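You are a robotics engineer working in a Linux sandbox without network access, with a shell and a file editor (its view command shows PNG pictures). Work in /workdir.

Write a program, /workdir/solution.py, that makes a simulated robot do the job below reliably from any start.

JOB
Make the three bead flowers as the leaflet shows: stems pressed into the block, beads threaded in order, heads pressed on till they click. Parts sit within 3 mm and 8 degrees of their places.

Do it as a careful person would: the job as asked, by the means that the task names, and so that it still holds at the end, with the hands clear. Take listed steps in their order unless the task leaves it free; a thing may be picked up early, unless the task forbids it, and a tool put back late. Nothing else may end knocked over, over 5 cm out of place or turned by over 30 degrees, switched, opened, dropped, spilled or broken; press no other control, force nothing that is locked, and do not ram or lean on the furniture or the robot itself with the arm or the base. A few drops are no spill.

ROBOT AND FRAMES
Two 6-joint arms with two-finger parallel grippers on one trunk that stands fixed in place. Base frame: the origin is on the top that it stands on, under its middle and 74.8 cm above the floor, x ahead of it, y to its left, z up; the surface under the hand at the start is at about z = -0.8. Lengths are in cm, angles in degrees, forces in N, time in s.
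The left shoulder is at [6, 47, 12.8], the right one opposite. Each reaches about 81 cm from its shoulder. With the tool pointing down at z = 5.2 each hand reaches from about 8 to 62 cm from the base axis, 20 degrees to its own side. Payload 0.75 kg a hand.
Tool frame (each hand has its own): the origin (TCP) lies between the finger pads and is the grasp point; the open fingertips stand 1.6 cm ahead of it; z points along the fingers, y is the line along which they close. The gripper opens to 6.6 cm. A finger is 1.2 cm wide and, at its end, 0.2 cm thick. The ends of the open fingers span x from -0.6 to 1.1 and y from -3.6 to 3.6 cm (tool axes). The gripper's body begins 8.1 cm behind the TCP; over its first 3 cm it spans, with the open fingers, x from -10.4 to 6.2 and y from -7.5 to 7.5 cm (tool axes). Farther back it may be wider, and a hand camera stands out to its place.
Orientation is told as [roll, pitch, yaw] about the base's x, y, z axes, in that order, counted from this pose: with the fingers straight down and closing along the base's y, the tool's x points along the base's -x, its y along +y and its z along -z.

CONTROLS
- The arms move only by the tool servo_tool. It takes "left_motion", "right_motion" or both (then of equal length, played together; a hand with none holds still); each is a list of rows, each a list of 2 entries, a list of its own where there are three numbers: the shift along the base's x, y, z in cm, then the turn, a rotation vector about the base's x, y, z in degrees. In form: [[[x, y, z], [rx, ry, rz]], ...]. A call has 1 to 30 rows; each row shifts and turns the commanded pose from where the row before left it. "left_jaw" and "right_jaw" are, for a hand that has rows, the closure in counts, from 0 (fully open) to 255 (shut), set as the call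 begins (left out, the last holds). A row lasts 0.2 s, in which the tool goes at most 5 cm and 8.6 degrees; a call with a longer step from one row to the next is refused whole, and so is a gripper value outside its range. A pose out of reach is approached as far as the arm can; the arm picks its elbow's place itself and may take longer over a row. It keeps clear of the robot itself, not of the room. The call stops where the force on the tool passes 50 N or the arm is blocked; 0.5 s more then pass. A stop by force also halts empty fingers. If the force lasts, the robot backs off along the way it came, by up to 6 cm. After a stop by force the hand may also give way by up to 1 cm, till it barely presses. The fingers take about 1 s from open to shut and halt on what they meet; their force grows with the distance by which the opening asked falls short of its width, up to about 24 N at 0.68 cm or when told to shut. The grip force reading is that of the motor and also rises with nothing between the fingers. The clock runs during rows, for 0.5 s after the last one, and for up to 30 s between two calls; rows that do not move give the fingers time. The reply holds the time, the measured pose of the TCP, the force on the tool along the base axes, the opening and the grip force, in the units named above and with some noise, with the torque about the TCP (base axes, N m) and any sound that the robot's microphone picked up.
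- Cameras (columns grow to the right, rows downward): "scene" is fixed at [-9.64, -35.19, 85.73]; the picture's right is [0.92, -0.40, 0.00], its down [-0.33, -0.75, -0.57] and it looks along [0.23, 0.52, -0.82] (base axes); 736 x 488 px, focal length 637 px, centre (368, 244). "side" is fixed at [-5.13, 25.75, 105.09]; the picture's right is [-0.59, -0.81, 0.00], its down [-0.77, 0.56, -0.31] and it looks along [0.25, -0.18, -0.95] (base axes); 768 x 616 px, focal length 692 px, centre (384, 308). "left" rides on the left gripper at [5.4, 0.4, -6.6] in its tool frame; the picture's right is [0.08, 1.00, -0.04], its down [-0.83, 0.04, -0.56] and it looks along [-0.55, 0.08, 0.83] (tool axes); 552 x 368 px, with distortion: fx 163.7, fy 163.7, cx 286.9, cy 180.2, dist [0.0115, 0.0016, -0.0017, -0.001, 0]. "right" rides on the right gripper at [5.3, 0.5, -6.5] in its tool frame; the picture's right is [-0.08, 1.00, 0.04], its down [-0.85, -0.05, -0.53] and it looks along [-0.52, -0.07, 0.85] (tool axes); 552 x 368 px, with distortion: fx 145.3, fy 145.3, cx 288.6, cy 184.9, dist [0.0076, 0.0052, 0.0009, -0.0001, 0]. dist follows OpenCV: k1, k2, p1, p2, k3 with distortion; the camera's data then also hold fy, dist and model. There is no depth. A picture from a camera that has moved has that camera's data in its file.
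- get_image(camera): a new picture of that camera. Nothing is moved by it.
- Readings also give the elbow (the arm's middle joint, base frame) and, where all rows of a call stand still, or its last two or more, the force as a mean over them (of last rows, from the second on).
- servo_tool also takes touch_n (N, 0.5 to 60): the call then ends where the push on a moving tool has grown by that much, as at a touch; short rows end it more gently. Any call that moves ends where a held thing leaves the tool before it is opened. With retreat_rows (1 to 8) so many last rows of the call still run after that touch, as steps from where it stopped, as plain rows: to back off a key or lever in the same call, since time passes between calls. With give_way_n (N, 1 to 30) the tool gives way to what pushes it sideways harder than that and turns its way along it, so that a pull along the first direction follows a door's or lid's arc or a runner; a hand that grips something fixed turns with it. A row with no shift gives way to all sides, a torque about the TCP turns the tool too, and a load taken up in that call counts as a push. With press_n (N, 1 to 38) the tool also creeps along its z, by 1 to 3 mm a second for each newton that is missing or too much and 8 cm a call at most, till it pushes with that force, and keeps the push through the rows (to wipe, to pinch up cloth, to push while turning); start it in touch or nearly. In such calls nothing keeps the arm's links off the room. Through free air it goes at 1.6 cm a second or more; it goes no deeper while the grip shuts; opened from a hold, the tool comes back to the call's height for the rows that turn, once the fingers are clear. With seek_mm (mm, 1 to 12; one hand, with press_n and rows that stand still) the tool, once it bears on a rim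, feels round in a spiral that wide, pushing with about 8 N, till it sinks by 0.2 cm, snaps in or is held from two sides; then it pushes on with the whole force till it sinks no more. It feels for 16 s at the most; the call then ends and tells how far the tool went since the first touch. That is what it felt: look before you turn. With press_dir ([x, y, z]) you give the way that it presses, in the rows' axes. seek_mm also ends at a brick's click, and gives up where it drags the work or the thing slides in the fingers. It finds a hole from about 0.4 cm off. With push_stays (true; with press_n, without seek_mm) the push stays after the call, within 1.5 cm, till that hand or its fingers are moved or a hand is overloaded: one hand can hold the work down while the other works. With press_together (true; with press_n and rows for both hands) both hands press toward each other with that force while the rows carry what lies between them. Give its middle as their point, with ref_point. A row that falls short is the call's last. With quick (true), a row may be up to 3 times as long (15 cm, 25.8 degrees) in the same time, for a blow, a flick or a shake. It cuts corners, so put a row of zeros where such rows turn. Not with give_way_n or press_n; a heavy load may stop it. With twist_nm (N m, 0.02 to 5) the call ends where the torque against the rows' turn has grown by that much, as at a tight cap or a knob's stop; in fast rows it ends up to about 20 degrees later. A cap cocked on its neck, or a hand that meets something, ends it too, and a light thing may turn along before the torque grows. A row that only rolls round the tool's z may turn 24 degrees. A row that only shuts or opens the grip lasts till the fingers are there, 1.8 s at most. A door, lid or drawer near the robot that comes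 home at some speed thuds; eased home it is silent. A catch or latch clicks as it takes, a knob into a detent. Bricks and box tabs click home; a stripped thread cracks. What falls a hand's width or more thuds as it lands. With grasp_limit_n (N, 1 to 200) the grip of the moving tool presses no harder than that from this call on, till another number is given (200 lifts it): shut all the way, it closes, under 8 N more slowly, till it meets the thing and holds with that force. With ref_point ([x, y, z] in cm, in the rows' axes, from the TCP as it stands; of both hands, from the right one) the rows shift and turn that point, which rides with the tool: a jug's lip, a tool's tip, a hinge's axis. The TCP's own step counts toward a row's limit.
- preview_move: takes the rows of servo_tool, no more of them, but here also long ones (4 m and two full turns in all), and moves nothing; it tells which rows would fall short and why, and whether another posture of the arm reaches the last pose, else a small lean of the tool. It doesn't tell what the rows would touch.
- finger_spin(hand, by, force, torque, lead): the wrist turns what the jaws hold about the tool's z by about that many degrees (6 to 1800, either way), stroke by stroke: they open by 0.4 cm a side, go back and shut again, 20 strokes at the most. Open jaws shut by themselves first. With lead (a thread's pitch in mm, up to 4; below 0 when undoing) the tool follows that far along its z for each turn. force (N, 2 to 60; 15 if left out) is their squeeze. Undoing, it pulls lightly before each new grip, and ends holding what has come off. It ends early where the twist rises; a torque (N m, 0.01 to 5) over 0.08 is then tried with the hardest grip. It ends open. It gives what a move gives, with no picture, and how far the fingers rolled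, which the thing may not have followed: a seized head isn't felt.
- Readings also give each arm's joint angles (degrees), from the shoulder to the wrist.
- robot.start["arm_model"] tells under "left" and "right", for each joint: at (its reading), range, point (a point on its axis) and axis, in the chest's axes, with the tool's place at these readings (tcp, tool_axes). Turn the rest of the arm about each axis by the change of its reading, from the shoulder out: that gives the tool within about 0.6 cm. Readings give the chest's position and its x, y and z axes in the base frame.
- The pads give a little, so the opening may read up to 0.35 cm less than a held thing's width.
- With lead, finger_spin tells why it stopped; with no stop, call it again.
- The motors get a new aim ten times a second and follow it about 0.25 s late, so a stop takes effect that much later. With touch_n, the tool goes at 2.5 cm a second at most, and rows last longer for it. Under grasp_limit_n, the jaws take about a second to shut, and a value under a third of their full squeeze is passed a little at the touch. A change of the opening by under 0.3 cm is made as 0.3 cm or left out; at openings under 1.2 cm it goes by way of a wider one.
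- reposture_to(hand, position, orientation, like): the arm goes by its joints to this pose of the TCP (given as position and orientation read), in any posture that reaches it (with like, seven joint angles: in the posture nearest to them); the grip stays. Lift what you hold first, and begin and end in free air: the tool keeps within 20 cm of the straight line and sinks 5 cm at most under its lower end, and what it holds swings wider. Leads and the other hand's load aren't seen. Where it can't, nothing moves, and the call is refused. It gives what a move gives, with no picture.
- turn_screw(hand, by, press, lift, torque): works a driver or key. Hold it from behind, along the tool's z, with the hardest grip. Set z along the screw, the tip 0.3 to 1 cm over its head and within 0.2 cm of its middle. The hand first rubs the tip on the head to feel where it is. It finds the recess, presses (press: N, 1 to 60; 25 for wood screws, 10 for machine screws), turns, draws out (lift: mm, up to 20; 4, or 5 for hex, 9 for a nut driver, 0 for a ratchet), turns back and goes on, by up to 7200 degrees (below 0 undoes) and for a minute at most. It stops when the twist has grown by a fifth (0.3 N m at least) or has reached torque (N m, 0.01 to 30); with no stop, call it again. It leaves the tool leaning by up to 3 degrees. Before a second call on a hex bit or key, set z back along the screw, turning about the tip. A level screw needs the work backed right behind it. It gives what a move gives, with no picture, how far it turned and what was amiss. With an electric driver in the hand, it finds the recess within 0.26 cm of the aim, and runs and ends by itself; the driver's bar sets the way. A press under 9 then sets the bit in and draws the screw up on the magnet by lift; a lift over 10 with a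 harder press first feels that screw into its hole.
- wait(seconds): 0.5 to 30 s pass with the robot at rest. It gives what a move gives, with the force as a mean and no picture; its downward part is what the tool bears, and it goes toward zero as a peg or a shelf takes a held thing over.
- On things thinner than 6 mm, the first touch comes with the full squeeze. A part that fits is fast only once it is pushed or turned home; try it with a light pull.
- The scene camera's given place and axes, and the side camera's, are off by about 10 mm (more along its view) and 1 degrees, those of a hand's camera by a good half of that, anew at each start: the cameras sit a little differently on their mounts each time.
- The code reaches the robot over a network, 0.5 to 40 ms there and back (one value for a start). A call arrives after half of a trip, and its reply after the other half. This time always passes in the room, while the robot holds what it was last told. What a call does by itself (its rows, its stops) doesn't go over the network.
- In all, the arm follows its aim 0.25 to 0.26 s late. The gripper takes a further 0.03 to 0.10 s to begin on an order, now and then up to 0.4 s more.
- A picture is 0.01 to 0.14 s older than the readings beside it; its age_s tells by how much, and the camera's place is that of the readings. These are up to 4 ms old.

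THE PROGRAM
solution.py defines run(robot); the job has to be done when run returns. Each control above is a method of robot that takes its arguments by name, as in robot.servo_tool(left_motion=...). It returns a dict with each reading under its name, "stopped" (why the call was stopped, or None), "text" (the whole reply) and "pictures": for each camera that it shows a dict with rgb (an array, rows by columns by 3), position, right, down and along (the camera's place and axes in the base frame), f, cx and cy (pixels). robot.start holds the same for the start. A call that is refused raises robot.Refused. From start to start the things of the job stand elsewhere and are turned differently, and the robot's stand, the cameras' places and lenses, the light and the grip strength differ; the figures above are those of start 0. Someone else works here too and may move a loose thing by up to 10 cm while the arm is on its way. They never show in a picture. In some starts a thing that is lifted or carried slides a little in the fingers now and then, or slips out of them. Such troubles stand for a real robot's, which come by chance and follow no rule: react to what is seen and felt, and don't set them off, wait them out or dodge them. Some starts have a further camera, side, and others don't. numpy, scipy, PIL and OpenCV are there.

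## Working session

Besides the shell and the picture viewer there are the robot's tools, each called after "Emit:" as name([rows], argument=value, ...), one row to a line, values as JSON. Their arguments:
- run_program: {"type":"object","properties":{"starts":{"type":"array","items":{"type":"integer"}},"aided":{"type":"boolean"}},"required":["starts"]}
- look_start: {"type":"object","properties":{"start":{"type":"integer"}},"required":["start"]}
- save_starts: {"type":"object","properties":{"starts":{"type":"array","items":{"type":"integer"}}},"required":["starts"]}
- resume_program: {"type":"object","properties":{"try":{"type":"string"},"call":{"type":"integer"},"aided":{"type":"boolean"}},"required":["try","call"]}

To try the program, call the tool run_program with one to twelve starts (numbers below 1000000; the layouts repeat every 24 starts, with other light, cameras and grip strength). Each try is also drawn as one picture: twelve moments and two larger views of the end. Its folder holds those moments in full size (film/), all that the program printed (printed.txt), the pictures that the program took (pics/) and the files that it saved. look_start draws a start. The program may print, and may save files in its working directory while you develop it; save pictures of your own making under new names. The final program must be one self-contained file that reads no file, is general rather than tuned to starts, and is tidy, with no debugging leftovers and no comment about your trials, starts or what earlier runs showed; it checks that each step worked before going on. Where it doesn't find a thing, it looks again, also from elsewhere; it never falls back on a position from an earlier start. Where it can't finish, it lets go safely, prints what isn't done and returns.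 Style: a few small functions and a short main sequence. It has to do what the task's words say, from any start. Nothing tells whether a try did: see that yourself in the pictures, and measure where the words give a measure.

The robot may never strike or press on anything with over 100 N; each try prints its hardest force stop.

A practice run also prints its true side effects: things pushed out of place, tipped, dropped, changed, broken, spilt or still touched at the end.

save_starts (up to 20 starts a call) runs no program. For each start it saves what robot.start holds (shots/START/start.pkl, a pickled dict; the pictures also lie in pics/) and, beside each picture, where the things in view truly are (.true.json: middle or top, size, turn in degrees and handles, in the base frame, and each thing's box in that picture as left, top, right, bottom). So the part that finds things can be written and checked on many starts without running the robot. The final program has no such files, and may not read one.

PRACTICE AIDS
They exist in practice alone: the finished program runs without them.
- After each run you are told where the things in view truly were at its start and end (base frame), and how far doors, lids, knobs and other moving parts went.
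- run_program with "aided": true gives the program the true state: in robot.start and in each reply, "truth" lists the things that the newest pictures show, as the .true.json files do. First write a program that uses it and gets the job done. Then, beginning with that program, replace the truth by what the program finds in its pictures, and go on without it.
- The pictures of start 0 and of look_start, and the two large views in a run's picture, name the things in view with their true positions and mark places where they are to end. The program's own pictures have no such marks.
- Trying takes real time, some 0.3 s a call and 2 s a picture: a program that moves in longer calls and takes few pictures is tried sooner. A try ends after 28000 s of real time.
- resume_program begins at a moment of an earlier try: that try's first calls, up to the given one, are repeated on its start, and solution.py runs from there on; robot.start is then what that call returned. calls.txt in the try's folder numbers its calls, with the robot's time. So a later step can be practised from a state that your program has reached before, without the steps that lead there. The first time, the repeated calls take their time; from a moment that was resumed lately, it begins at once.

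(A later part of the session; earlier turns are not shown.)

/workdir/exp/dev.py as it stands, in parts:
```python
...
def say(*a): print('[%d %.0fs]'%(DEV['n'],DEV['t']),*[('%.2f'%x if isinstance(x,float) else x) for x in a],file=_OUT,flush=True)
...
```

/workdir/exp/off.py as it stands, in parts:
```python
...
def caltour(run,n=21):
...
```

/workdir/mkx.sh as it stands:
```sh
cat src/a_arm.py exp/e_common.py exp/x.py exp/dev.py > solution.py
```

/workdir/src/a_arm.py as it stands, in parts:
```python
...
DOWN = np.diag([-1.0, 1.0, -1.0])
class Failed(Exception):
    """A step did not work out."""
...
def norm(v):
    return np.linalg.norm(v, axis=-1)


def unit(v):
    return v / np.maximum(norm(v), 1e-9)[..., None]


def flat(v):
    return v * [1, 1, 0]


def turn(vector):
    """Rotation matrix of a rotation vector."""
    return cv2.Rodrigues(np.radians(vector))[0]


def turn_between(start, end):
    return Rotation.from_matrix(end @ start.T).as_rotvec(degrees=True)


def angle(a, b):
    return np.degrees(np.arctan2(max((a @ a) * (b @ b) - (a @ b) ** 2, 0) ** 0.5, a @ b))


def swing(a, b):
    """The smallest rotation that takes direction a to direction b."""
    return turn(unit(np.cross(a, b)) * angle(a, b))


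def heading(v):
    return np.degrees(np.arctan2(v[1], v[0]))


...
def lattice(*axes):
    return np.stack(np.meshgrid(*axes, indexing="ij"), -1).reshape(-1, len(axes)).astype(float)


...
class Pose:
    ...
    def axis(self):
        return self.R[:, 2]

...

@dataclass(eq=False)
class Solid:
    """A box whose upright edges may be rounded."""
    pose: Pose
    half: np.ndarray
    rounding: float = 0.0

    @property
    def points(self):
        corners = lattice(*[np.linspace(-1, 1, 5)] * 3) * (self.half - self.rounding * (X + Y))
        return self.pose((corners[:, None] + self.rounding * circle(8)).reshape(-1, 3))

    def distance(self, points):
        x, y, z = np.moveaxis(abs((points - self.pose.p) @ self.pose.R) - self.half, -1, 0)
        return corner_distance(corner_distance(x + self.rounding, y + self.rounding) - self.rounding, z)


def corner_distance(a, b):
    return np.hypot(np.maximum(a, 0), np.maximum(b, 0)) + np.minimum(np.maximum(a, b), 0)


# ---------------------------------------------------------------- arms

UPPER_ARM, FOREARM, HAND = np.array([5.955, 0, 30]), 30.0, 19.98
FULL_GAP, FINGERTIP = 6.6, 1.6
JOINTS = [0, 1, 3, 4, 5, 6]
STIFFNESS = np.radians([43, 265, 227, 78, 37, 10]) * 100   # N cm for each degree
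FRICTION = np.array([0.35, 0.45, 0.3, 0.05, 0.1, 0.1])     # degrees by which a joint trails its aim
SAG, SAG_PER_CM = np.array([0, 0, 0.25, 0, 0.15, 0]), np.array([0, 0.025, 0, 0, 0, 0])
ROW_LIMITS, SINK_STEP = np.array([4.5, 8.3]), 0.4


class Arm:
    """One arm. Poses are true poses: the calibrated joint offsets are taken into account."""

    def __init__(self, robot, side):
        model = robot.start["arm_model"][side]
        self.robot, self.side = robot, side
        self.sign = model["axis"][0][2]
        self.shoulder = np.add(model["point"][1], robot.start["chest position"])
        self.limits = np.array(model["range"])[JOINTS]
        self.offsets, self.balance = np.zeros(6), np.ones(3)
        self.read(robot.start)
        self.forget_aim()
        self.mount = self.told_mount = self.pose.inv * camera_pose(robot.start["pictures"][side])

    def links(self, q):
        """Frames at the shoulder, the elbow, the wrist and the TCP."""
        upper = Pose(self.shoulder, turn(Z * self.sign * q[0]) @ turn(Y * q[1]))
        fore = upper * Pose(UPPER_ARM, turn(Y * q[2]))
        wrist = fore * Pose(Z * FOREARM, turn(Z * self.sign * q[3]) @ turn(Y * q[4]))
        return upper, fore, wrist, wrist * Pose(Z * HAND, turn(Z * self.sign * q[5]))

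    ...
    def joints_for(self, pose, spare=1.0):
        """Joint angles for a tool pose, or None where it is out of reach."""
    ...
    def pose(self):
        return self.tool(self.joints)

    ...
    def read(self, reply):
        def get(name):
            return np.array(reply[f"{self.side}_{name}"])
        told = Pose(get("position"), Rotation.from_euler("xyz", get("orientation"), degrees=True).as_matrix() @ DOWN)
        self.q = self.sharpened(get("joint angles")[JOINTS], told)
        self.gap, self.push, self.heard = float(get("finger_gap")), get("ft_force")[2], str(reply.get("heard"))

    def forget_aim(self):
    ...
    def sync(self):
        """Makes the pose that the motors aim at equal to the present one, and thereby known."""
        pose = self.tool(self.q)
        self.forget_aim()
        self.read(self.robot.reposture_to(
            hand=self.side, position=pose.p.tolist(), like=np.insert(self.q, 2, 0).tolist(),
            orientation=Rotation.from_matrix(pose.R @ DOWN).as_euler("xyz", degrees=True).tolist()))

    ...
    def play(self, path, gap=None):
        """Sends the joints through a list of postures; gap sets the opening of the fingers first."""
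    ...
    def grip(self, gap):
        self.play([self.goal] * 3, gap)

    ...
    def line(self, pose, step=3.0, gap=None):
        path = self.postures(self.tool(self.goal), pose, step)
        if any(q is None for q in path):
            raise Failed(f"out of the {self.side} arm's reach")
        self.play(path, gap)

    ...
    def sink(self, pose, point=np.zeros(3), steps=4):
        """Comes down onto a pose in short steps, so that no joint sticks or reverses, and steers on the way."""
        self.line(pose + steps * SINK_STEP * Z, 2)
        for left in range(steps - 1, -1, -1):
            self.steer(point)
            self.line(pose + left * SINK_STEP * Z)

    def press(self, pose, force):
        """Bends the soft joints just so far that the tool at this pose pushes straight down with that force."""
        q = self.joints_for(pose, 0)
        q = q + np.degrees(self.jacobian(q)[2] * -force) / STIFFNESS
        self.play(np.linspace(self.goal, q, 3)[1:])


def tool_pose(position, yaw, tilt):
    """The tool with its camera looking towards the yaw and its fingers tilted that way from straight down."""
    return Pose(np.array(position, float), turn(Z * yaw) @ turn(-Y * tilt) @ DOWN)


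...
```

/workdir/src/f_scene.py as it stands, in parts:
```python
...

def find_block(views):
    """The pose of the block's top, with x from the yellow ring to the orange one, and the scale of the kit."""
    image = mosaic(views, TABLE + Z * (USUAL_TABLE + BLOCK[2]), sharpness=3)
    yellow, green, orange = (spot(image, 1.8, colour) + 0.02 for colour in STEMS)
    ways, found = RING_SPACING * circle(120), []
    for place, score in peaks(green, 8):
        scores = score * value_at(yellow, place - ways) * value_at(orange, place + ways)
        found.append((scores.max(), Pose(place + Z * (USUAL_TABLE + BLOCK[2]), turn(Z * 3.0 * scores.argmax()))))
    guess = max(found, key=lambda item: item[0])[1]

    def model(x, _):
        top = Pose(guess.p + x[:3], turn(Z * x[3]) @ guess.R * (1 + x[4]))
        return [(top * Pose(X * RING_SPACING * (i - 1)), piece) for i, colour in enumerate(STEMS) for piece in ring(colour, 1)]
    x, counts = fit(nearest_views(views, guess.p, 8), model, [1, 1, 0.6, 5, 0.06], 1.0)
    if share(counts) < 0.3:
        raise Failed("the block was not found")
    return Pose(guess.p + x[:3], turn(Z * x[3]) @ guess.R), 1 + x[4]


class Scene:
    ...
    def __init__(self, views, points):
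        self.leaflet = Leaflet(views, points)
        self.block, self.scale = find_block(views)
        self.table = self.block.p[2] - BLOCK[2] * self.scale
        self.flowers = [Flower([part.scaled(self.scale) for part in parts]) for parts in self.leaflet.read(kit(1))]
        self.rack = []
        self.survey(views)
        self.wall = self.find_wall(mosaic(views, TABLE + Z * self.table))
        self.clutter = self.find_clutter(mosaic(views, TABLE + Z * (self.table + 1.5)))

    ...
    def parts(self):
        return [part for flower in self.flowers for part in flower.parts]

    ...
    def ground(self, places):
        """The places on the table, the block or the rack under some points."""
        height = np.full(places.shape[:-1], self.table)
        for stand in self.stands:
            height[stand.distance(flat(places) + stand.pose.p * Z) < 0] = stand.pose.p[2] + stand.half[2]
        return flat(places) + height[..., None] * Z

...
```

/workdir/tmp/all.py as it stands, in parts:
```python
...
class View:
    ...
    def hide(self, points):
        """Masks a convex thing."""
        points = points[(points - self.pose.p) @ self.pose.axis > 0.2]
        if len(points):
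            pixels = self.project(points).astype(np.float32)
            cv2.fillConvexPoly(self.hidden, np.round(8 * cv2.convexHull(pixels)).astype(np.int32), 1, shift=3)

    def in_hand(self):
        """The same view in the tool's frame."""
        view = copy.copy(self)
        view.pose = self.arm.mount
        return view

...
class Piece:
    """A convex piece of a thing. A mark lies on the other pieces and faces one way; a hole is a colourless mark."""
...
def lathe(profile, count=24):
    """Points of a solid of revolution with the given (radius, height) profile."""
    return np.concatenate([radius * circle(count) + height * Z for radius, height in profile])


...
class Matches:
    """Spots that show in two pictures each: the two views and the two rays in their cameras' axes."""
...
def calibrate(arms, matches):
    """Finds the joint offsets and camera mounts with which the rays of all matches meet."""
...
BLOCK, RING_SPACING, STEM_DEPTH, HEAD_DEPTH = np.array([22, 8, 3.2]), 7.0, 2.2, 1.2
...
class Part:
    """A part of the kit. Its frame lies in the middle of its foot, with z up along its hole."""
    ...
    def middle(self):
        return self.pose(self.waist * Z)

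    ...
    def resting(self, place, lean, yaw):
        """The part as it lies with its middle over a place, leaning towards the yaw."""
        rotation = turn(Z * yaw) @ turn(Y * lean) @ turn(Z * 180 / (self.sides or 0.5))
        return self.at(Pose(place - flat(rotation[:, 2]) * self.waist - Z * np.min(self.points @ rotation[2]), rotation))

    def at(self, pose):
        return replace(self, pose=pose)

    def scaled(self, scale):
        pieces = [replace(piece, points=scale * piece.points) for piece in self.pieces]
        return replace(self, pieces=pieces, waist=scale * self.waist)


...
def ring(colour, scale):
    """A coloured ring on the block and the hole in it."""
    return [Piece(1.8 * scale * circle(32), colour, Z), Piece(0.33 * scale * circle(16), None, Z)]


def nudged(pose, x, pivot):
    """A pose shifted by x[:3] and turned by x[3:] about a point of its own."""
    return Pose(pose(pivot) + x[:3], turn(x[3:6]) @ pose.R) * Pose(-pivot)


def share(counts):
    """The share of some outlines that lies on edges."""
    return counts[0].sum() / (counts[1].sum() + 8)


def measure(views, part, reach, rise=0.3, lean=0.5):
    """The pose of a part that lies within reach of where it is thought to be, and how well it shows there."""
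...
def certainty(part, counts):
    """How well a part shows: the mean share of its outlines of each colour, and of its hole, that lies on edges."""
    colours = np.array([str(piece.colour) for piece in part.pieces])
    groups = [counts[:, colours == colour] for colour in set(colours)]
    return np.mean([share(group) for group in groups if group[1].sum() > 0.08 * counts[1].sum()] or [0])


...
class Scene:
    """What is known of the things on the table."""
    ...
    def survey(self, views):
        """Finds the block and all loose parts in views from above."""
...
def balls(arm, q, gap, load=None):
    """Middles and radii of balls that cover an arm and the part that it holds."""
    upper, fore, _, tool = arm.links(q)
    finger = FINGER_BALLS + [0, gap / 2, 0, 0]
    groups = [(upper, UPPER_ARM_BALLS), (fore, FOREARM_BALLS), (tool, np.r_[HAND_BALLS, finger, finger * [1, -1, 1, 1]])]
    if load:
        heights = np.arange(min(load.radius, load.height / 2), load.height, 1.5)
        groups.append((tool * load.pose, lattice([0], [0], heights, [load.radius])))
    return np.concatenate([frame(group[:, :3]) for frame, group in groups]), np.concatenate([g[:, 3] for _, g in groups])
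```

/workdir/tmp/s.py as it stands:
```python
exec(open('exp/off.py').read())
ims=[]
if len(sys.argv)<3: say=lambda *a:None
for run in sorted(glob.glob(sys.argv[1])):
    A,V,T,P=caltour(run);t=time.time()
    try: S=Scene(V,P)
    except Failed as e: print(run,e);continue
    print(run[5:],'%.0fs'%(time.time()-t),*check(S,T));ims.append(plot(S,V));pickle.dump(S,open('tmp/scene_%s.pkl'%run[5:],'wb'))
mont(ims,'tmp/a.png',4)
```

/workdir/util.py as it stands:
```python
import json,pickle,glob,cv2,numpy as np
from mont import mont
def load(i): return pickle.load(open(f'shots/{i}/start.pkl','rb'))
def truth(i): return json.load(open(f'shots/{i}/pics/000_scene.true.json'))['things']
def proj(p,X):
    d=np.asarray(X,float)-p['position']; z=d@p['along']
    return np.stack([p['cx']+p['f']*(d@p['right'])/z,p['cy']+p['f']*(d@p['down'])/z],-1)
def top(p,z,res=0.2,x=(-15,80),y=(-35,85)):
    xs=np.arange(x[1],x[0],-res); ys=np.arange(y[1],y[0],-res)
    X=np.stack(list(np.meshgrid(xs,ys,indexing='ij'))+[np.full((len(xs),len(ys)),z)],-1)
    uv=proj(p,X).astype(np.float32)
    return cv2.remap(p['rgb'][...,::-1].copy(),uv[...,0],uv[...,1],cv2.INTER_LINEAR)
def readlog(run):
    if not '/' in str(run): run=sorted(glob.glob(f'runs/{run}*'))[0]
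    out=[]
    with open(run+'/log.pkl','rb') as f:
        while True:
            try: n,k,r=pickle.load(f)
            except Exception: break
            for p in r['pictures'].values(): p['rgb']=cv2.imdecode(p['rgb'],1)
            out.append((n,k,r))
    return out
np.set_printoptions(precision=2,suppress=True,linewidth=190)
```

View /workdir/tmp/a.png

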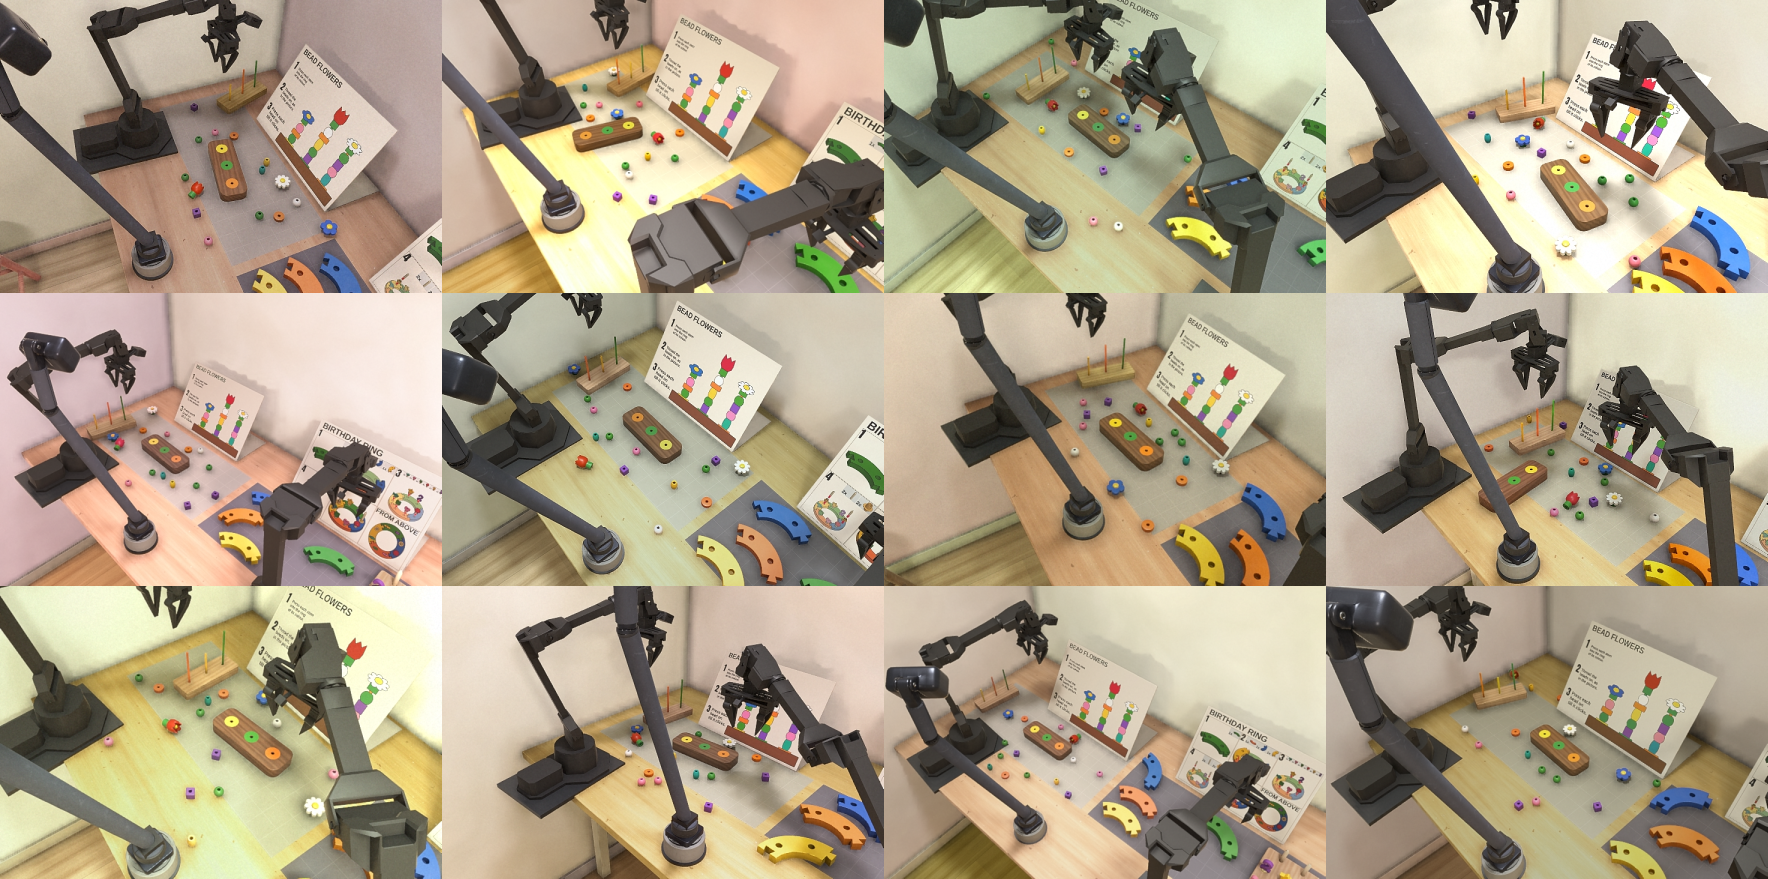

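```bash
cd /workdir && export OMP_NUM_THREADS=1 OPENBLAS_NUM_THREADS=1 && cat > src/g_plan.py <<'E'


# ---------------------------------------------------------------- free space

# Balls (x, y, z, radius) that cover the links, the hand and one finger.
UPPER_ARM_BALLS = np.array([[0, 0, 18, 3], [0, 0, 24, 3], [0, 0, 30, 4.5], [6, -2.5, 30, 3.5], [6, 2.5, 30, 3.5]])
FOREARM_BALLS = lattice([0], [0], np.arange(4, 30, 3.6), [3.5])
HAND_BALLS = np.r_[lattice([-1.9, 0.8], np.linspace(-5.7, 5.7, 5), [-8.6], [2.4]), lattice([0], [0], [-13, -16.5, -20], [4]),
                   [[6, 0.4, -7.4, 1.7], [4.5, 0, -10.5, 1.8], [-8.7, 0, -11.5, 3.7], [-5, 0, -14, 2.8]]]
FINGER_BALLS = np.array([[0.3 + side * spread, y, z, radius] for side in (-1, 1) for spread, y, z, radius in
                         [(0.3, 0.1, 1.3, 0.3), (0.4, 0.3, 0.3, 0.45), (0.6, 0.6, -1.2, 0.75),
                          (1.1, 1.2, -3.2, 1.5), (1.4, 1.3, -5.5, 1.7)]])
LEAST_ROOM = 0.15


def post(place, radius, half_height, lean=0.0):
    return Solid(Pose(place, turn(Y * lean)), np.array([radius, radius, half_height]), radius)


def robot_solids(arms):
    """The trunk and the arms' bases."""
    solids = [post(0 * Z, 5.5, 4), post(0 * Z, 4.2, 10), post(8 * Z, 3, 60, -19)]
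    for foot in (flat(arm.shoulder) for arm in arms):
        solids += [Solid(Pose(foot - 6 * X), np.array([16.5, 10.5, 1])), post(foot, 9, 2.5), post(foot, 6.7, 19)]
    return solids


def balls(arm, q, gap, load=None):
    """Middles and radii of balls that cover an arm and the part that it holds."""
    upper, fore, _, tool = arm.links(q)
    finger = FINGER_BALLS + [0, gap / 2, 0, 0]
    groups = [(upper, UPPER_ARM_BALLS), (fore, FOREARM_BALLS), (tool, np.r_[HAND_BALLS, finger, finger * [1, -1, 1, 1]])]
    if load:
        heights = np.arange(min(load.radius, load.height / 2), load.height, 1.5)
        groups.append((tool * load.pose, lattice([0], [0], heights, [load.radius])))
    return np.concatenate([frame(group[:, :3]) for frame, group in groups]), np.concatenate([g[:, 3] for _, g in groups])


def stacked(solids):
    """Many solids as one, whose distance has a row for each."""
    p, rotations, half, rounding = map(np.array, zip(*[(s.pose.p, s.pose.R, s.half, s.rounding) for s in solids]))
    return Solid(Pose(p[:, None], rotations), half[:, None], rounding[:, None])


class Room:
    """The free space round all things but one part."""

    def __init__(self, scene, arms, part=None):
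        others = [other.solid for other in scene.parts if other.pose is not None and other is not part]
        self.solids = stacked(robot_solids(arms) + scene.stands + scene.leaflet.sheets + [scene.wall] + others)
        self.clutter, self.table = stacked(scene.clutter + [scene.wall]), scene.table

    def clearance(self, arm, q, gap, load=None, height=-0.5):
        """How far an arm stays from all things, and from a height over the table."""
        middles, radii = balls(arm, q, gap, load)
        return min(np.min(self.solids.distance(middles) - radii), np.min(middles[:, 2] - radii) - self.table - height)

    def cost(self, arm, pose, rise, gap):
        """How awkward it is to come straight down onto a pose; infinite if it can't be done."""
        postures = []
        for height in np.linspace(0, rise, 3):
            postures.append(arm.joints_for(pose + height * Z, 6))
            if postures[-1] is None:
                return np.inf
        room = min(self.clearance(arm, q, gap, height=-1.2) for q in postures)
        middles, radii = balls(arm, postures[0], gap)
        lows = middles[:, 2] - radii - self.table
        if min(room, lows[radii > 1].min() + 0.3) < LEAST_ROOM:
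            return np.inf
        clutter = np.min(self.clutter.distance(middles[lows < 3]) - radii[lows < 3], initial=0.5)
        _, _, elbow, roll, _, spin = postures[-1]
        strain = (max(65 - elbow, 0) / 20) ** 2 + (max(elbow - 150, 0) / 15) ** 2 + (roll / 45) ** 2 + (spin / 150) ** 2
        return strain + 1.5 / min(room, 2) + 3 * (0.5 - clutter)

    def route(self, arm, goal, gap):
        """Postures by which an arm gets to a goal: the shortest way that leaves room."""
        def room(a, b):
            count = int(np.sum(abs(a - b) * [1, 1, 0.8, 0.3, 0.5, 0.2]) / 2) + 2
            return min(self.clearance(arm, q, gap, arm.load, 2) for q in np.linspace(a, b, count))

        def ways_out(q):
            lifts = [arm.joints_for(arm.tool(q) + height * Z) for height in (4, 8, 13, 18)]
            ways = [[q]] + [[q, lift] for lift in lifts if lift is not None]
            ways += [way + [np.array([q[0], 2, 78, 0, 100, q[5]])] for way in ways]
            return [(min(map(room, way, way[1:] or way)), way) for way in ways]

        starts, ends = ways_out(arm.goal), ways_out(goal)
        wanted = min(2, starts[0][0] - 0.1, ends[0][0] - 0.1)
        routes = [(min(a, b), out[-1], back[-1], out + back[::-1]) for a, out in starts for b, back in ends]
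        best = (-np.inf, None)
        for most, a, b, route in sorted(routes, key=lambda item: np.sum(5 + norm(np.diff(item[3], axis=0)[:, :3]))):
            if best[0] < min(most, wanted):
                best = max(best, (min(most, room(a, b)), route[1:]), key=lambda item: item[0])
        if best[0] < min(wanted, 0):
            raise Failed(f"no free way for the {arm.side} arm")
        return best[1]


# ---------------------------------------------------------------- planning grasps

PAD = np.array([0.3, 0, FINGERTIP])   # the middle between the fingers' ends
HOVER, EASY = 6.0, 6.0                # height of approach; cost up to which no other plan is tried


@dataclass
class Move:
    """An arm takes a part, which then has the pose held in the tool's frame, and lets it go at the tool pose target."""
    cost: float = np.inf
    arm: Arm = None
    held: Pose = None
    target: Pose = None
    mounts: bool = False


def cheapest(moves):
    return min(moves, key=lambda move: move.cost, default=Move())


def opening(part, held):
    return min(2 * abs(held(part.points)[:, 1]).max() + 1.7, FULL_GAP)


def grasp_pose(part, yaw, tilt):
    """The fingers reach a little beyond the part's middle, but stay off the ground."""
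    tool = tool_pose(part.middle, yaw, tilt)
    spare = part.middle[2] - part.pose(part.points)[:, 2].min() - 0.35 - 0.5 * abs(tool.R[2, 0])
    return tool * Pose(Z * min(0.8, spare / -tool.axis[2]) - PAD)


def grasps(part):
    """Lists of tool poses that hold a part alike."""
    if part.upright:
        yaws = heading(part.pose.R[:, 0]) + (45 + 90 * np.arange(4) if part.sides == 4 else
                                             90 + np.arange(0, 360, 180 / (part.sides or 12)))
        return [[grasp_pose(part, yaw, tilt) for yaw in yaws] for tilt in range(-30, 41, 10)]
    yaws = heading(part.pose.axis) + np.array([0, 180])
    return [[grasp_pose(part, yaw, tilt)] for yaw in yaws for tilt in range(-40, 51, 10)]


def aligned(tool, held, goal):
    """The tool pose, turned as little as can be, that puts a held part's foot and axis onto those of a goal."""
    rotation = swing((tool * held).axis, goal.axis) @ tool.R
    return Pose(goal.p - rotation @ held.p, rotation)


class Planner:
    """Finds the next move for one part."""

    def __init__(self, scene, arms, flower):
        self.scene, self.arms, self.flower, self.part = scene, arms, flower, flower.parts[flower.done]
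        self.room = Room(scene, arms, self.part)

    def move(self, part, goals, rise=HOVER):
        """The cheapest way to bring a part to one of some poses."""
        best = Move()
        for arm, poses in itertools.product(self.arms, grasps(part)):
            gap = opening(part, poses[0].inv * part.pose)
            costs = [self.room.cost(arm, pose, HOVER, gap) for pose in poses]
            held = poses[np.argmin(costs)].inv * part.pose
            cost = min(costs) + (angle(poses[0].axis, -Z) / 18) ** 2
            if cost < best.cost:
                best = cheapest([best] + [Move(cost + self.room.cost(arm, target, rise, gap) + (angle(target.axis, -Z) / 25) ** 2,
                                               arm, held, target) for target in (goal * held.inv for goal in goals)])
        return best

    def stand(self, part, place, rise=HOVER):
        """The cheapest way to bring a part upright to a place. Only a head has a right way up."""
        ends = [part] + [part.at(part.pose * Pose(Z * part.height, DOWN))] * (part.sort != "head" and not part.upright)
        goals = [Pose(place, turn(Z * yaw)) for yaw in np.arange(0.0, 360, 20)]
        return cheapest(replace(move, end=end) for end in ends for move in [self.move(end, goals, rise)])

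    def mount(self, part):
        if part.sort == "head" and not part.upright:
            return Move()
        flower = self.flower
        return replace(self.stand(part, flower.foot(Z * (flower.mouth - flower.depth)), flower.depth + 4), mounts=True)

    def spots(self):
        """Free places on the table that the arms nearest to the part and to its flower reach well."""
        places = lattice(np.arange(8, 50, 1.5), np.arange(-18, 50, 1.5), [self.scene.table + 1])
        free = np.minimum(self.room.solids.distance(places).min(0), self.room.clutter.distance(places).min(0) + 1)
        score = np.minimum(free, 7) - 0.02 * norm(places - self.part.middle) - 100 * (free < self.part.radius + 1.5)
        for end in (self.part.middle, self.flower.foot.p):
            arm = min(self.arms, key=lambda arm: norm(arm.shoulder - end))
            score -= 0.6 * np.maximum(abs(norm(flat(places - arm.shoulder)) - 39) - 11, 0)
        for _ in range(4):
            place = places[np.argmax(score)]
            if score.max() > -50:
                yield place - Z
            score[norm(places - place) < 7] = -100

    def next_move(self):
        """Mounts the part if that is easy; else stands it on a better spot, or first turns it so that this can be done."""
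        part, best = self.part, self.mount(self.part)
        if best.cost < EASY:
            return best
        for spot in self.spots():
            first = self.stand(part, spot)
            if first.cost < best.cost:
                best = cheapest([best, replace(first, cost=first.cost + self.mount(part.resting(spot, 0, 0)).cost)])
        if best.cost == np.inf and not part.upright:
            for spot, yaw in itertools.product(self.spots(), np.arange(0.0, 360, 45)):
                turned = part.at(nudged(part.pose, np.r_[spot - self.scene.ground(part.middle), 0, 0, yaw], part.waist * Z))
                first = self.move(part, [turned.pose])
                if first.cost < best.cost:
                    best = cheapest([best, replace(first, cost=first.cost + self.stand(turned, spot).cost)])
        if best.cost == np.inf:
            raise Failed(f"no way to take the {part}")
        return best
E
python - <<'E'
p='src/g_plan.py';s=open(p).read()
s=s.replace('''    def stand(self, part, place, rise=HOVER):
        """The cheapest way to bring a part upright to a place. Only a head has a right way up."""
        ends = [part] + [part.at(part.pose * Pose(Z * part.height, DOWN))] * (part.sort != "head" and not part.upright)
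        goals = [Pose(place, turn(Z * yaw)) for yaw in np.arange(0.0, 360, 20)]
        return cheapest(replace(move, end=end) for end in ends for move in [self.move(end, goals, rise)])
''','''    def stand(self, part, place, rise=HOVER):
        """The cheapest way to bring a part upright to a place. Only a head has a right way up."""
        ends = [part] if part.upright or part.sort == "head" else [part, part.at(part.pose * Pose(Z * part.height, DOWN))]
        goals = [Pose(place, turn(Z * yaw)) for yaw in np.arange(0.0, 360, 20)]
        return cheapest(self.move(end, goals, rise) for end in ends)
''')
s=s.replace('''    """An arm takes a part, which then has the pose held in the tool's frame, and lets it go at the tool pose target."""''','''    """An arm carries a part from the tool pose grasp to the tool pose target; held is its pose in the tool's frame."""''')
s=s.replace('''    held: Pose = None
''','''    held: Pose = None
    grasp: Pose = None
''')
s=s.replace('''            held = poses[np.argmin(costs)].inv * part.pose
            cost = min(costs) + (angle(poses[0].axis, -Z) / 18) ** 2
            if cost < best.cost:
                best = cheapest([best] + [Move(cost + self.room.cost(arm, target, rise, gap) + (angle(target.axis, -Z) / 25) ** 2,
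                                               arm, held, target) for target in (goal * held.inv for goal in goals)])
''','''            grasp = poses[np.argmin(costs)]
            held, taking = grasp.inv * part.pose, min(costs) + (angle(grasp.axis, -Z) / 18) ** 2
            for target in (goal * held.inv for goal in goals if taking < best.cost):
                cost = taking + self.room.cost(arm, target, rise, gap) + (angle(target.axis, -Z) / 25) ** 2
                best = cheapest([best, Move(cost, arm, held, grasp, target)])
''')
open(p,'w').write(s)
p='src/f_scene.py';s=open(p).read()
old=s[s.index('@dataclass(eq=False)\nclass Flower'):s.index('def find_block')]
new='''@dataclass(eq=False)
class Flower:
    parts: list          # stem, beads, head
    scale: float
    foot: Pose = None    # the middle of its ring on the block
    done: int = 0        # how many of the parts are mounted

    def seat(self, index):
        """How far above the ring the foot of one of its parts belongs."""
        return {"stem": -STEM_DEPTH * self.scale, "bead": sum(part.height for part in self.parts[1:index]),
                "head": self.parts[0].height - (STEM_DEPTH + HEAD_DEPTH) * self.scale}[self.parts[index].sort]

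    @property
    def mouth(self):
        """How far above the ring the next part meets the flower."""
        return self.parts[0].height + self.seat(0) if self.done else 0.0

    @property
    def depth(self):
        """How far the hand takes the next part beyond the mouth. A bead slides the rest."""
        part, whole = self.parts[self.done], self.mouth - self.seat(self.done)
        return max(part.height + 0.4, whole - 4.5) if part.sort == "bead" else whole

    def stand(self, foot):
        self.foot = foot
        for index, part in enumerate(self.parts[:self.done]):
            part.pose = foot * Pose(Z * self.seat(index), turn(Z * heading((foot.inv * part.pose).R[:, 0])))

    def column(self):
        """The ring and all that is mounted on it, as one upright thing."""
        stem = self.parts[0]
        pieces = ring(stem.colour, self.scale)
        for part in self.parts[1:self.done]:
            pieces += [Piece((self.foot.inv * part.pose)(p.points), p.colour) for p in part.pieces if p.faces is None]
        if self.done:
            bare = sum(part.height for part in self.parts[1:self.done])
            pieces.append(Piece(lathe([(stem.radius, bare), (stem.radius, self.mouth)], 12), stem.colour))
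        return Part("flower", stem.colour, pieces, self.mouth, pose=Pose(self.foot.p, swing(self.foot.axis, Z) @ self.foot.R))


'''
s=s.replace(old,new).replace("Flower([part.scaled(self.scale) for part in parts]) for","Flower([part.scaled(self.scale) for part in parts], self.scale) for")
open(p,'w').write(s)
p='src/a_arm.py';s=open(p).read()
s=s.replace("self.offsets, self.balance = np.zeros(6), np.ones(3)","self.offsets, self.balance = np.zeros(6), np.ones(3)\n        self.load = None   # the part in the fingers, placed in the tool's frame")
open(p,'w').write(s)
E
python tmp/s.py 'runs/022*' && cat > tmp/plan.py <<'E'
exec(open('exp/off.py').read())
for run in sorted(glob.glob(sys.argv[1])):
    A,V,T,P=caltour(run);S=pickle.load(open('tmp/scene_%s.pkl'%run[5:],'rb'));t=time.time();out=[]
    for a in A: a.goal=a.joints
    for sort in('stem','bead','head'):
        for f in sorted(S.flowers,key=lambda f:f.parts[0].height):
            while f.done<len(f.parts) and f.parts[f.done].sort==sort:
                p=f.parts[f.done];o=''
                for k in range(4):
                    try:
                        pl=Planner(S,A,f);m=pl.next_move();a=m.arm;gap=opening(p,m.held)
                        a.load=None;r1=pl.room.route(a,a.joints_for(m.grasp+HOVER*Z),gap);a.goal=r1[-1];a.load=p.at(m.held)
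                        r2=pl.room.route(a,a.joints_for(m.target+(f.depth+4 if m.mounts else HOVER)*Z),gap);a.goal=r2[-1]
                    except Failed as e: o+=' FAIL '+str(e);break
                    tl=lambda g:round(np.degrees(np.arcsin(-g.R[2,0])))
                    if not m.mounts or m.cost>4.5 or k: o+=' %s%.0f(%d,%d)'%(a.side[0],m.cost,tl(m.grasp),tl(m.target))
                    p.pose=m.target*m.held
                    if m.mounts: break
                f.done+=1;f.stand(f.foot)
                if o: out.append(p.colour[:3]+p.sort[0]+o)
    print(run[-2:],'%.0fs'%(time.time()-t),'; '.join(out))
E
python tmp/plan.py 'runs/022*'
```

```text
022_start72 9s shift [0.48 0.04 0.07] table 0.15 scale 0.999 [] missing []
022_start73 10s shift [0.52 0.07 0.14] table 0.10 scale 1.003 [] missing []
022_start74 9s shift [-0.09 -0.13 -0.29] table -0.21 scale 1.003 [] missing []
022_start75 11s shift [-0.52  0.19 -0.07] table -0.07 scale 1.003 [] missing []
022_start76 10s shift [-0.27 -0.37 -0.09] table -0.15 scale 1.000 [('yellow bead', array([-0.49,  0.32,  0.  ]))] missing []
022_start77 10s shift [-0.58  0.   -0.01] table 0.02 scale 0.997 [] missing []
022_start78 11s shift [-0.11  0.18 -0.18] table -0.13 scale 1.001 [] missing []
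022_start79 10s shift [-0.19 -0.16 -0.12] table -0.06 scale 0.998 [] missing []
022_start80 11s shift [-0.7   0.36 -0.21] table -0.21 scale 1.001 [('pink bead', array([-0.5 ,  0.31, -0.23])), ('yellow stem', array([-0.46,  0.41, -0.01])), ('green stem', array([-0.48,  0.52, -0.02]))] missing []
022_start81 11s shift [-0.03 -0.07  0.01] table 0.10 scale 0.999 [] missing []
022_start82 12s shift [-0.52 -0.25 -0.18] table -0.10 scale 1.001 [] missing []
022_start83 10s shift [ 0.15 -0.22 -0.33] table -0.21 scale 0.999 [] missing []
72 16s purb r7(-20,-20); greb r6(20,20); redh l11(-10,-10) l10(30,-48) l2(0,0)
73 12s purb r5(20,20); purb r6(-10,-10) l2(0,0); yelb r4(0,0) l2(0,0); redh l11(30,-48) l2(0,0)
74 18s teab l7(-20,-20); redh r14(0,0) r12(30,-48) l2(10,10)
75 10s pinb l5(20,20); purb l5(20,20); redh l10(30,-48) l2(0,0)
76 11s greb r5(20,20); bluh r5(20,20); whih r3(0,0) l2(0,0); redh l11(30,-48) l2(0,0)
77 9s orab l5(-20,-20); redh l12(-20,58) l2(0,0)
78 16s purb r6(-10,-10) l2(0,0); greb r4(0,0) l2(0,0); purb r5(0,0) l3(10,10); redh l13(-20,58) l2(0,0)
79 9s pinb r6(20,20); purb r6(20,20); greb r6(20,20); yelb r5(20,20); bluh r9(-20,-20); redh l11(30,-48) l2(10,10)
80 11s orab r4(0,0) l2(0,0); redh l12(30,-48) l2(0,0)
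81 9s redh l11(30,-48) l2(0,0)
82 9s purb l5(-20,-20); purb r5(0,0) l2(0,0); redh l14(30,-48) l2(0,0)
83 8s purb r12(40,40); redh l11(30,-48) l2(0,0)
```

```bash
cd /workdir && cat > src/h_act.py <<'E'


# ---------------------------------------------------------------- handling one part

# Offsets (ahead, sideways) at which a part is offered when it meets a rim.
PECKS = [(0, 0), (0.13, 0), (-0.13, 0), (0, 0.13), (0, -0.13), (0.27, 0), (-0.27, 0), (0.15, 0.15), (-0.15, -0.15)]
PRESSES, MOST_PUSH = (6, 11, 16, 22, 28, 33, 38, 43), 40


def travel(arm, room, pose, gap):
    """Brings the hand to a pose by a free way; empty fingers take the given opening."""
    goal, arm.lead = arm.joints_for(pose), np.zeros(6)
    if goal is None:
        raise Failed(f"out of the {arm.side} arm's reach")
    for via in room.route(arm, goal, gap):
        arm.play([via], None if arm.load else gap)


def glance(arm, room, asides, last):
    """Views from those of some nearby poses that are free, and then from the last pose."""
    views = []
    for pose in asides:
        path = arm.postures(arm.tool(arm.goal), pose, 2) + arm.postures(pose, last, 2)[:-1]
        if all(q is not None and room.clearance(arm, q, arm.gap, arm.load) > 0.8 for q in path):
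            arm.line(pose)
            views.append(look(arm))
    arm.line(last)
    return views + [look(arm)]


def overhead(arm, tool, point):
    """A short level shift of the tool that brings its camera more over a point."""
    way = flat(point - tool(arm.mount.p))
    return unit(way) * np.clip(norm(way), 4, 6)


def take(arm, room, part, move):
    """Finds a part precisely, grips it and lifts it."""
    hover = move.grasp + HOVER * Z
    travel(arm, room, hover, opening(part, move.held))
    views = glance(arm, room, [hover + overhead(arm, hover, part.middle)], move.grasp + 3.5 * Z)
    pose, counts = measure(views, part, 1.4, lean=3 if part.sort == "stem" else 0.5)
    note("see", part, views, pose, counts)  #DEV
    if certainty(part, counts) < SURE:
        raise Failed(f"the {part} is no longer where it was")
    grasp = pose * part.pose.inv * move.grasp
    arm.sink(grasp, PAD)
    arm.grip(0)
    held = arm.pose.inv * grasp * move.held
    note("grip", part, arm, grasp, held, move)  #DEV
    if not 0.6 < arm.gap / np.ptp(move.held(part.points)[:, 1]) < 1.25:
        raise Failed(f"the fingers missed the {part}")
    arm.load, part.pose = part.at(held + Y * (move.held.p - held.p)), None
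    arm.line(grasp + HOVER * Z, 1.2)


def let_go(arm, part, rise):
    """Opens the fingers and lifts the hand off the part."""
    held, arm.load = arm.load.pose, None
    part.pose = arm.pose * held
    arm.grip(opening(part, held))
    arm.line(arm.tool(arm.goal) + rise * Z, 2)


def check_hold(arm, views):
    """Measures how the part sits in the fingers, and masks it in the views."""
    pose, counts = measure([view.in_hand() for view in views], arm.load, 0.8, lean=2)
    note("hold", arm, views, pose, counts)  #DEV
    if certainty(arm.load, counts) > SURE / 2:
        arm.load.pose = pose
    for view in views:
        view.hide(view.tool(arm.load.pose(arm.load.points)))


def put_down(arm, room, part, move):
    """Sets the held part down on the table."""
    travel(arm, room, move.target + HOVER * Z, arm.gap)
    check_hold(arm, [look(arm)])
    target = aligned(move.target, arm.load.pose, move.target * move.held)
    arm.sink(target + -0.2 * Z, PAD)
    note("put", part, arm, target)  #DEV
    let_go(arm, part, HOVER)
    part.pose = Pose(flat(part.pose.p) + Z * move.target(move.held.p), part.pose.R)


def take_aim(arm, room, flower, hover):
    """The tool pose at which the held part meets the flower, from views that show both."""
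    ahead, side = overhead(arm, hover, flower.foot.p), 2.5 * hover.R[:, 1]
    views = glance(arm, room, [hover + ahead + side, hover + 0.4 * ahead + -side], hover)
    check_hold(arm, views)
    column = flower.column()
    foot, counts = measure(views, column, 1.2, lean=0.7)
    note("column", flower, column, views, foot, counts)  #DEV
    if share(counts) < SURE:
        raise Failed("the block is no longer where it was")
    flower.stand(foot)
    return aligned(hover, arm.load.pose, Pose(foot(Z * flower.mouth)))


def engage(arm, room, flower, hover):
    """Offers the held part till stem and hole find each other; gives the tool pose at which they met."""
    for ahead, sideways in PECKS:
        entry = take_aim(arm, room, flower, hover)
        entry += ahead * np.cross(entry.R[:, 1], Z) + sideways * entry.R[:, 1]
        arm.sink(entry + 0.3 * Z, arm.load.pose.p)
        note("over", flower, arm, entry, (ahead, sideways))  #DEV
        if arm.probe(entry) > 0.45:
            return entry
        arm.line(entry + 4 * Z, 1.5)
    raise Failed(f"the {arm.load} does not go on")


def click_home(arm, pose):
    """Presses harder and harder till the held part clicks."""
    for force in PRESSES:
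        if "snap" not in arm.heard and arm.push < MOST_PUSH:
            arm.press(pose + Z * (arm.pose.p - pose.p), force)
            say("      press", force, arm.push, arm.pose.p - pose.p)  #DEV
    arm.press(pose + Z * (arm.pose.p - pose.p), 0)
    if "snap" not in arm.heard:
        raise Failed(f"the {arm.load} did not click")


def mount(arm, room, flower, move):
    """Adds the held part to its flower and looks whether it sits there."""
    part, depth = flower.parts[flower.done], flower.depth
    hover = move.target + (depth + 4) * Z
    travel(arm, room, hover, arm.gap)
    arm.heard = ""
    end = engage(arm, room, flower, hover) + -depth * Z
    if part.sort != "head":
        arm.line(end, 0.7)
    if part.sort != "bead":
        click_home(arm, end)
    note("in", flower, arm, end)  #DEV
    let_go(arm, part, depth + 4)
    flower.done += 1
    flower.stand(flower.foot)
    views = [look(arm)]
    pose, counts = measure(views, part, 0.7)
    note("sits", part, views, pose, counts)  #DEV
E
cat > src/i_main.py <<'E'


# ---------------------------------------------------------------- the job

# Viewpoints (x, y, z, yaw, tilt) from which the hand cameras see the whole table.
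TOURS = {"left": [(40, 40, 26, 30, 15), (37, 40, 25, 67, 8), (30, 39, 24, 113, -4), (34, 34, 25, 100, -15),
                  (31, 22, 24, 62, -8), (26, 12, 25, 0, 25), (14, 14, 24, 10, 0), (36, 7, 24, -22, 6),
                  (22, 4, 24, -70, 15), (16, 16, 24, -108, -13), (34, 20, 24, -76, -15), (35, 38, 24, -120, -3),
                  (31, 37, 25, -30, 0)],
         "right": [(29, -23, 24, 99, 6), (39, -13, 24, 41, 20), (26, -2, 24, 79, -2), (16, -6, 24, 18, -8),
                   (35, -5, 24, -56, -12), (23, -12, 24, -95, -2), (36, -16, 24, -44, -9), (29, -37, 25, 20, 0)]}
ATTEMPTS = 10


def rest_pose(arm):
    return tool_pose(flat(arm.shoulder) * 0.95 + [24, 0, 25], 0, 0)


class Builder:
    """Works with one arm at a time while the other one rests."""

    def __init__(self, robot):
        self.robot, self.scene = robot, None
        self.arms = [Arm(robot, side) for side in TOURS]
        self.busy = self.arms[-1]

    def use(self, arm):
        """Sends the arm that worked last to its resting place unless it goes on."""
        if self.busy not in (arm, None) and self.scene:
            travel(self.busy, Room(self.scene, self.arms), rest_pose(self.busy), self.busy.gap)
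        elif self.busy not in (arm, None):
            self.busy.play([self.busy.joints_for(rest_pose(self.busy))])
        self.busy = arm

    def tour(self):
        views = []
        for arm in self.arms:
            self.use(arm)
            for *position, yaw, tilt in TOURS[arm.side]:
                arm.play([arm.joints_for(tool_pose(position, yaw, tilt))], FULL_GAP)
                views.append(look(arm))
        return views

    def get_bearings(self):
        """Calibrates the arms, reads the leaflet and finds the kit."""
        for arm in self.arms:
            arm.sync()
        matches = Matches(self.tour())
        calibrate(self.arms, matches)
        self.scene = Scene(matches.views, matches.points())
        note("scene", self)  #DEV

    def look_again(self):
        self.busy.sync()
        self.busy.load = None
        self.busy.grip(FULL_GAP)
        self.use(None)
        self.scene.survey(self.tour())
        note("scene", self)  #DEV

    def advance(self, flower):
        """Makes one move with the flower's next part."""
        planner = Planner(self.scene, self.arms, flower)
        move = planner.next_move()
        note("move", self, planner.part, move)  #DEV
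        self.use(move.arm)
        take(move.arm, planner.room, planner.part, move)
        if move.mounts:
            mount(move.arm, planner.room, flower, move)
        else:
            put_down(move.arm, planner.room, planner.part, move)

    def add(self, flower, part):
        """Mounts a part; after any trouble it looks at everything anew."""
        for _ in range(ATTEMPTS):
            try:
                self.advance(flower)
            except (Failed, self.robot.Refused) as trouble:
                say(f"TROUBLE with the {part}: {trouble}")  #DEV
                raise  #DEV
                self.look_again()
            if part not in self.scene.loose:
                return
        raise Failed(f"the {part} could not be mounted")


def run(robot):
    builder = Builder(robot)
    builder.get_bearings()
    for sort in ("stem", "bead", "head"):
        for flower in sorted(builder.scene.flowers, key=lambda flower: flower.parts[0].height):
            for part in flower.parts[flower.done:]:
                if part.sort == sort:
                    builder.add(flower, part)
    builder.use(None)
E
python - <<'E'
p='src/g_plan.py';s=open(p).read()
s=s.replace('''        room = min(self.clearance(arm, q, gap, height=-1.2) for q in postures)
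        middles, radii = balls(arm, postures[0], gap)
        lows = middles[:, 2] - radii - self.table
        if min(room, lows[radii > 1].min() + 0.3) < LEAST_ROOM:
''','''        middles, radii = balls(arm, postures[0], gap)
        lows = middles[:, 2] - radii - self.table
        room = min(lows[radii > 1].min() + 0.3, *(self.clearance(arm, q, gap) for q in postures))
        if room < LEAST_ROOM:
''').replace("load=None, height=-0.5):","load=None, height=-2):")
open(p,'w').write(s)
p='src/a_arm.py';s=open(p).read()
s=s.replace('''        self.gap, self.push, self.heard = float(get("finger_gap")), get("ft_force")[2], str(reply.get("heard"))
''','''        self.gap, self.push = float(get("finger_gap")), get("ft_force")[2]
        self.heard += str(reply.get("heard") or "")
''').replace("self.offsets, self.balance = np.zeros(6), np.ones(3)",'self.offsets, self.balance, self.heard = np.zeros(6), np.ones(3), ""')
s=s.replace('''    def press(self, pose, force):''','''    def probe(self, pose):
        """Goes gently up to 1 cm below a pose, and tells how far the tool got."""
        idle = self.push
        for depth in (0.1, 0.4, 0.7, 1.0):
            self.line(pose + -depth * Z)
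            say("      probe", depth, self.pose.p - pose.p, self.push)  #DEV
            if self.push - idle > 12:
                break
        return pose.p[2] - self.pose.p[2]

    def press(self, pose, force):''')
open(p,'w').write(s)
E
cat > exp/notes.py <<'E'


# ---- development notes
_NAMES=[None,'green bead','orange bead','pink bead','purple bead','green bead','yellow bead','orange bead','white bead','teal bead','pink bead','purple bead','green bead','yellow stem','blue head','green stem']
_KIND={'green bead':'round','pink bead':'round','white bead':'round','orange bead':'disc','purple bead':'cube','yellow bead':'barrel','teal bead':'barrel','yellow stem':'short','green stem':'long','orange stem':'medium|mid','blue head':'forget','white head':'daisy','red head':'tulip'}
def _true(part,p):
    import re
    T=[t for t in DEV['truth'] or [] if re.search(_KIND[str(part)],t['name']) and norm(np.array(t['centre'])-p)<2.5]
    return min(T,key=lambda t:norm(np.array(t['centre'])-p),default=None)
def _err(part,pose):
    c=pose(Z*part.height/2);t=_true(part,c)
    return (c-t['centre'],t['tilt']) if t else (np.full(3,np.nan),None)
_N=open('notes.pkl','wb')
def _plain(o):
    if isinstance(o,View): return ('View',o.n)
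    if isinstance(o,Arm): return ('Arm',_plain({k:v for k,v in vars(o).items() if k!='robot'}))
    if isinstance(o,(Pose,Solid,Piece,Part,Flower,Scene,Leaflet,Move)): return (type(o).__name__,_plain(vars(o)))
    if isinstance(o,Builder): return ('Builder',_plain(dict(arms=o.arms,scene=o.scene,busy=o.busy and o.busy.side)))
    if isinstance(o,dict): return {k:_plain(v) for k,v in o.items() if k not in('image','page')}
    if isinstance(o,list): return [_plain(v) for v in o]
    return o
def _back(o):
    if isinstance(o,tuple) and len(o)==2 and isinstance(o[1],dict):
        x=object.__new__(globals()[o[0]]);vars(x).update(_back(o[1]));return x
    if isinstance(o,dict): return {k:_back(v) for k,v in o.items()}
    if isinstance(o,list): return [_back(v) for v in o]
    return o
_look=look
def look(arm):
    v=_look(arm);v.n=DEV['n'];return v
def note(what,*a):
    import zlib
    _pk.dump((DEV['n'],what,zlib.compress(_pk.dumps(_plain(list(a))))),_N);_N.flush()
    tl=lambda g:round(np.degrees(np.arcsin(-g.R[2,0])))
    if what=='scene':
        S=a[0].scene;say('SCENE scale',round(S.scale,3),'table',S.table,'missing',[str(p) for p in S.parts if p.pose is None],'lying',[str(p) for p in S.parts if p.pose is not None and not p.upright],[f.done for f in S.flowers])
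    if what=='move':
        _,p,m=a;say('MOVE',p,m.arm.side,'mount' if m.mounts else 'shift',m.cost,m.grasp.p,tl(m.grasp),'->',m.target.p,tl(m.target))
    if what in('see','sits'):
        p,V,pose,c=a;say('  ',what,len(V),'moved',pose(Z*p.waist)-p.middle,'lean',angle(pose.axis,Z),'cert',float(certainty(p,c)),'err',*_err(p,pose))
    if what=='grip':
        p,arm,g,held,m=a;say('   grip miss',held(Z*p.waist)-m.held(Z*p.waist),'gap',arm.gap,np.ptp(m.held(p.points)[:,1]),'push',arm.push,'err',*_err(p,arm.pose*held))
    if what=='hold':
        arm,V,pose,c=a;p=arm.load;say('   hold',len(V),'mid',pose(Z*p.waist)-p.middle,'turn',turn_between(p.pose.R,pose.R).round(1),'cert',float(certainty(p,c)),'err',*_err(p,arm.pose*pose))
    if what=='column':
        f,p,V,pose,c=a;s=f.parts[0];say('   column',pose(Z*p.waist)-p.middle,'lean',turn_between(p.pose.R,pose.R)[:2].round(1),'share',share(c),(c[0]/(c[1]+1)).round(1),'err',*(_err(s,pose*Pose(Z*f.seat(0))) if f.done else ()))
    if what=='over':
        f,arm,e,off=a;p=arm.load;t=_true(p,(arm.pose*p.pose)(Z*p.height/2));s=f.parts[0];ts=f.done and _true(s,s.pose(Z*s.height/2))
        F=np.array([np.cross(e.R[:,1],Z),e.R[:,1],Z])
        say('   OVER',off,'miss',F@(arm.pose(p.pose.p)-e(p.pose.p)),'push',arm.push,'true',F@(np.array(t['centre'])-ts['centre']-Z*(p.height+s.height)/2) if t and ts else None)
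    if what in('in','put'):
        f,arm,e=a;p=arm.load;say('  ',what,arm.pose(p.pose.p)-e(p.pose.p),'push',arm.push,'gap',arm.gap,'err',*_err(p,arm.pose*p.pose),*[(t['centre'],t['yaw'],t['tilt']) for t in DEV['truth'] or [] if 'block' in t['name']])
E
cat > mk.sh <<'E'
#!/bin/bash
# mk.sh [extra files]: development build; mk.sh final: clean build
if [ "$1" = final ]; then cat src/*.py | grep -v '#DEV' > solution.py; else cat src/*.py exp/notes.py "$@" exp/dev.py > solution.py; fi
E
chmod +x mk.sh; ./mk.sh; python -m py_compile solution.py; df -h . | tail -1
```

```text
/dev/vda        252G  2.4G   79G   3% /
```

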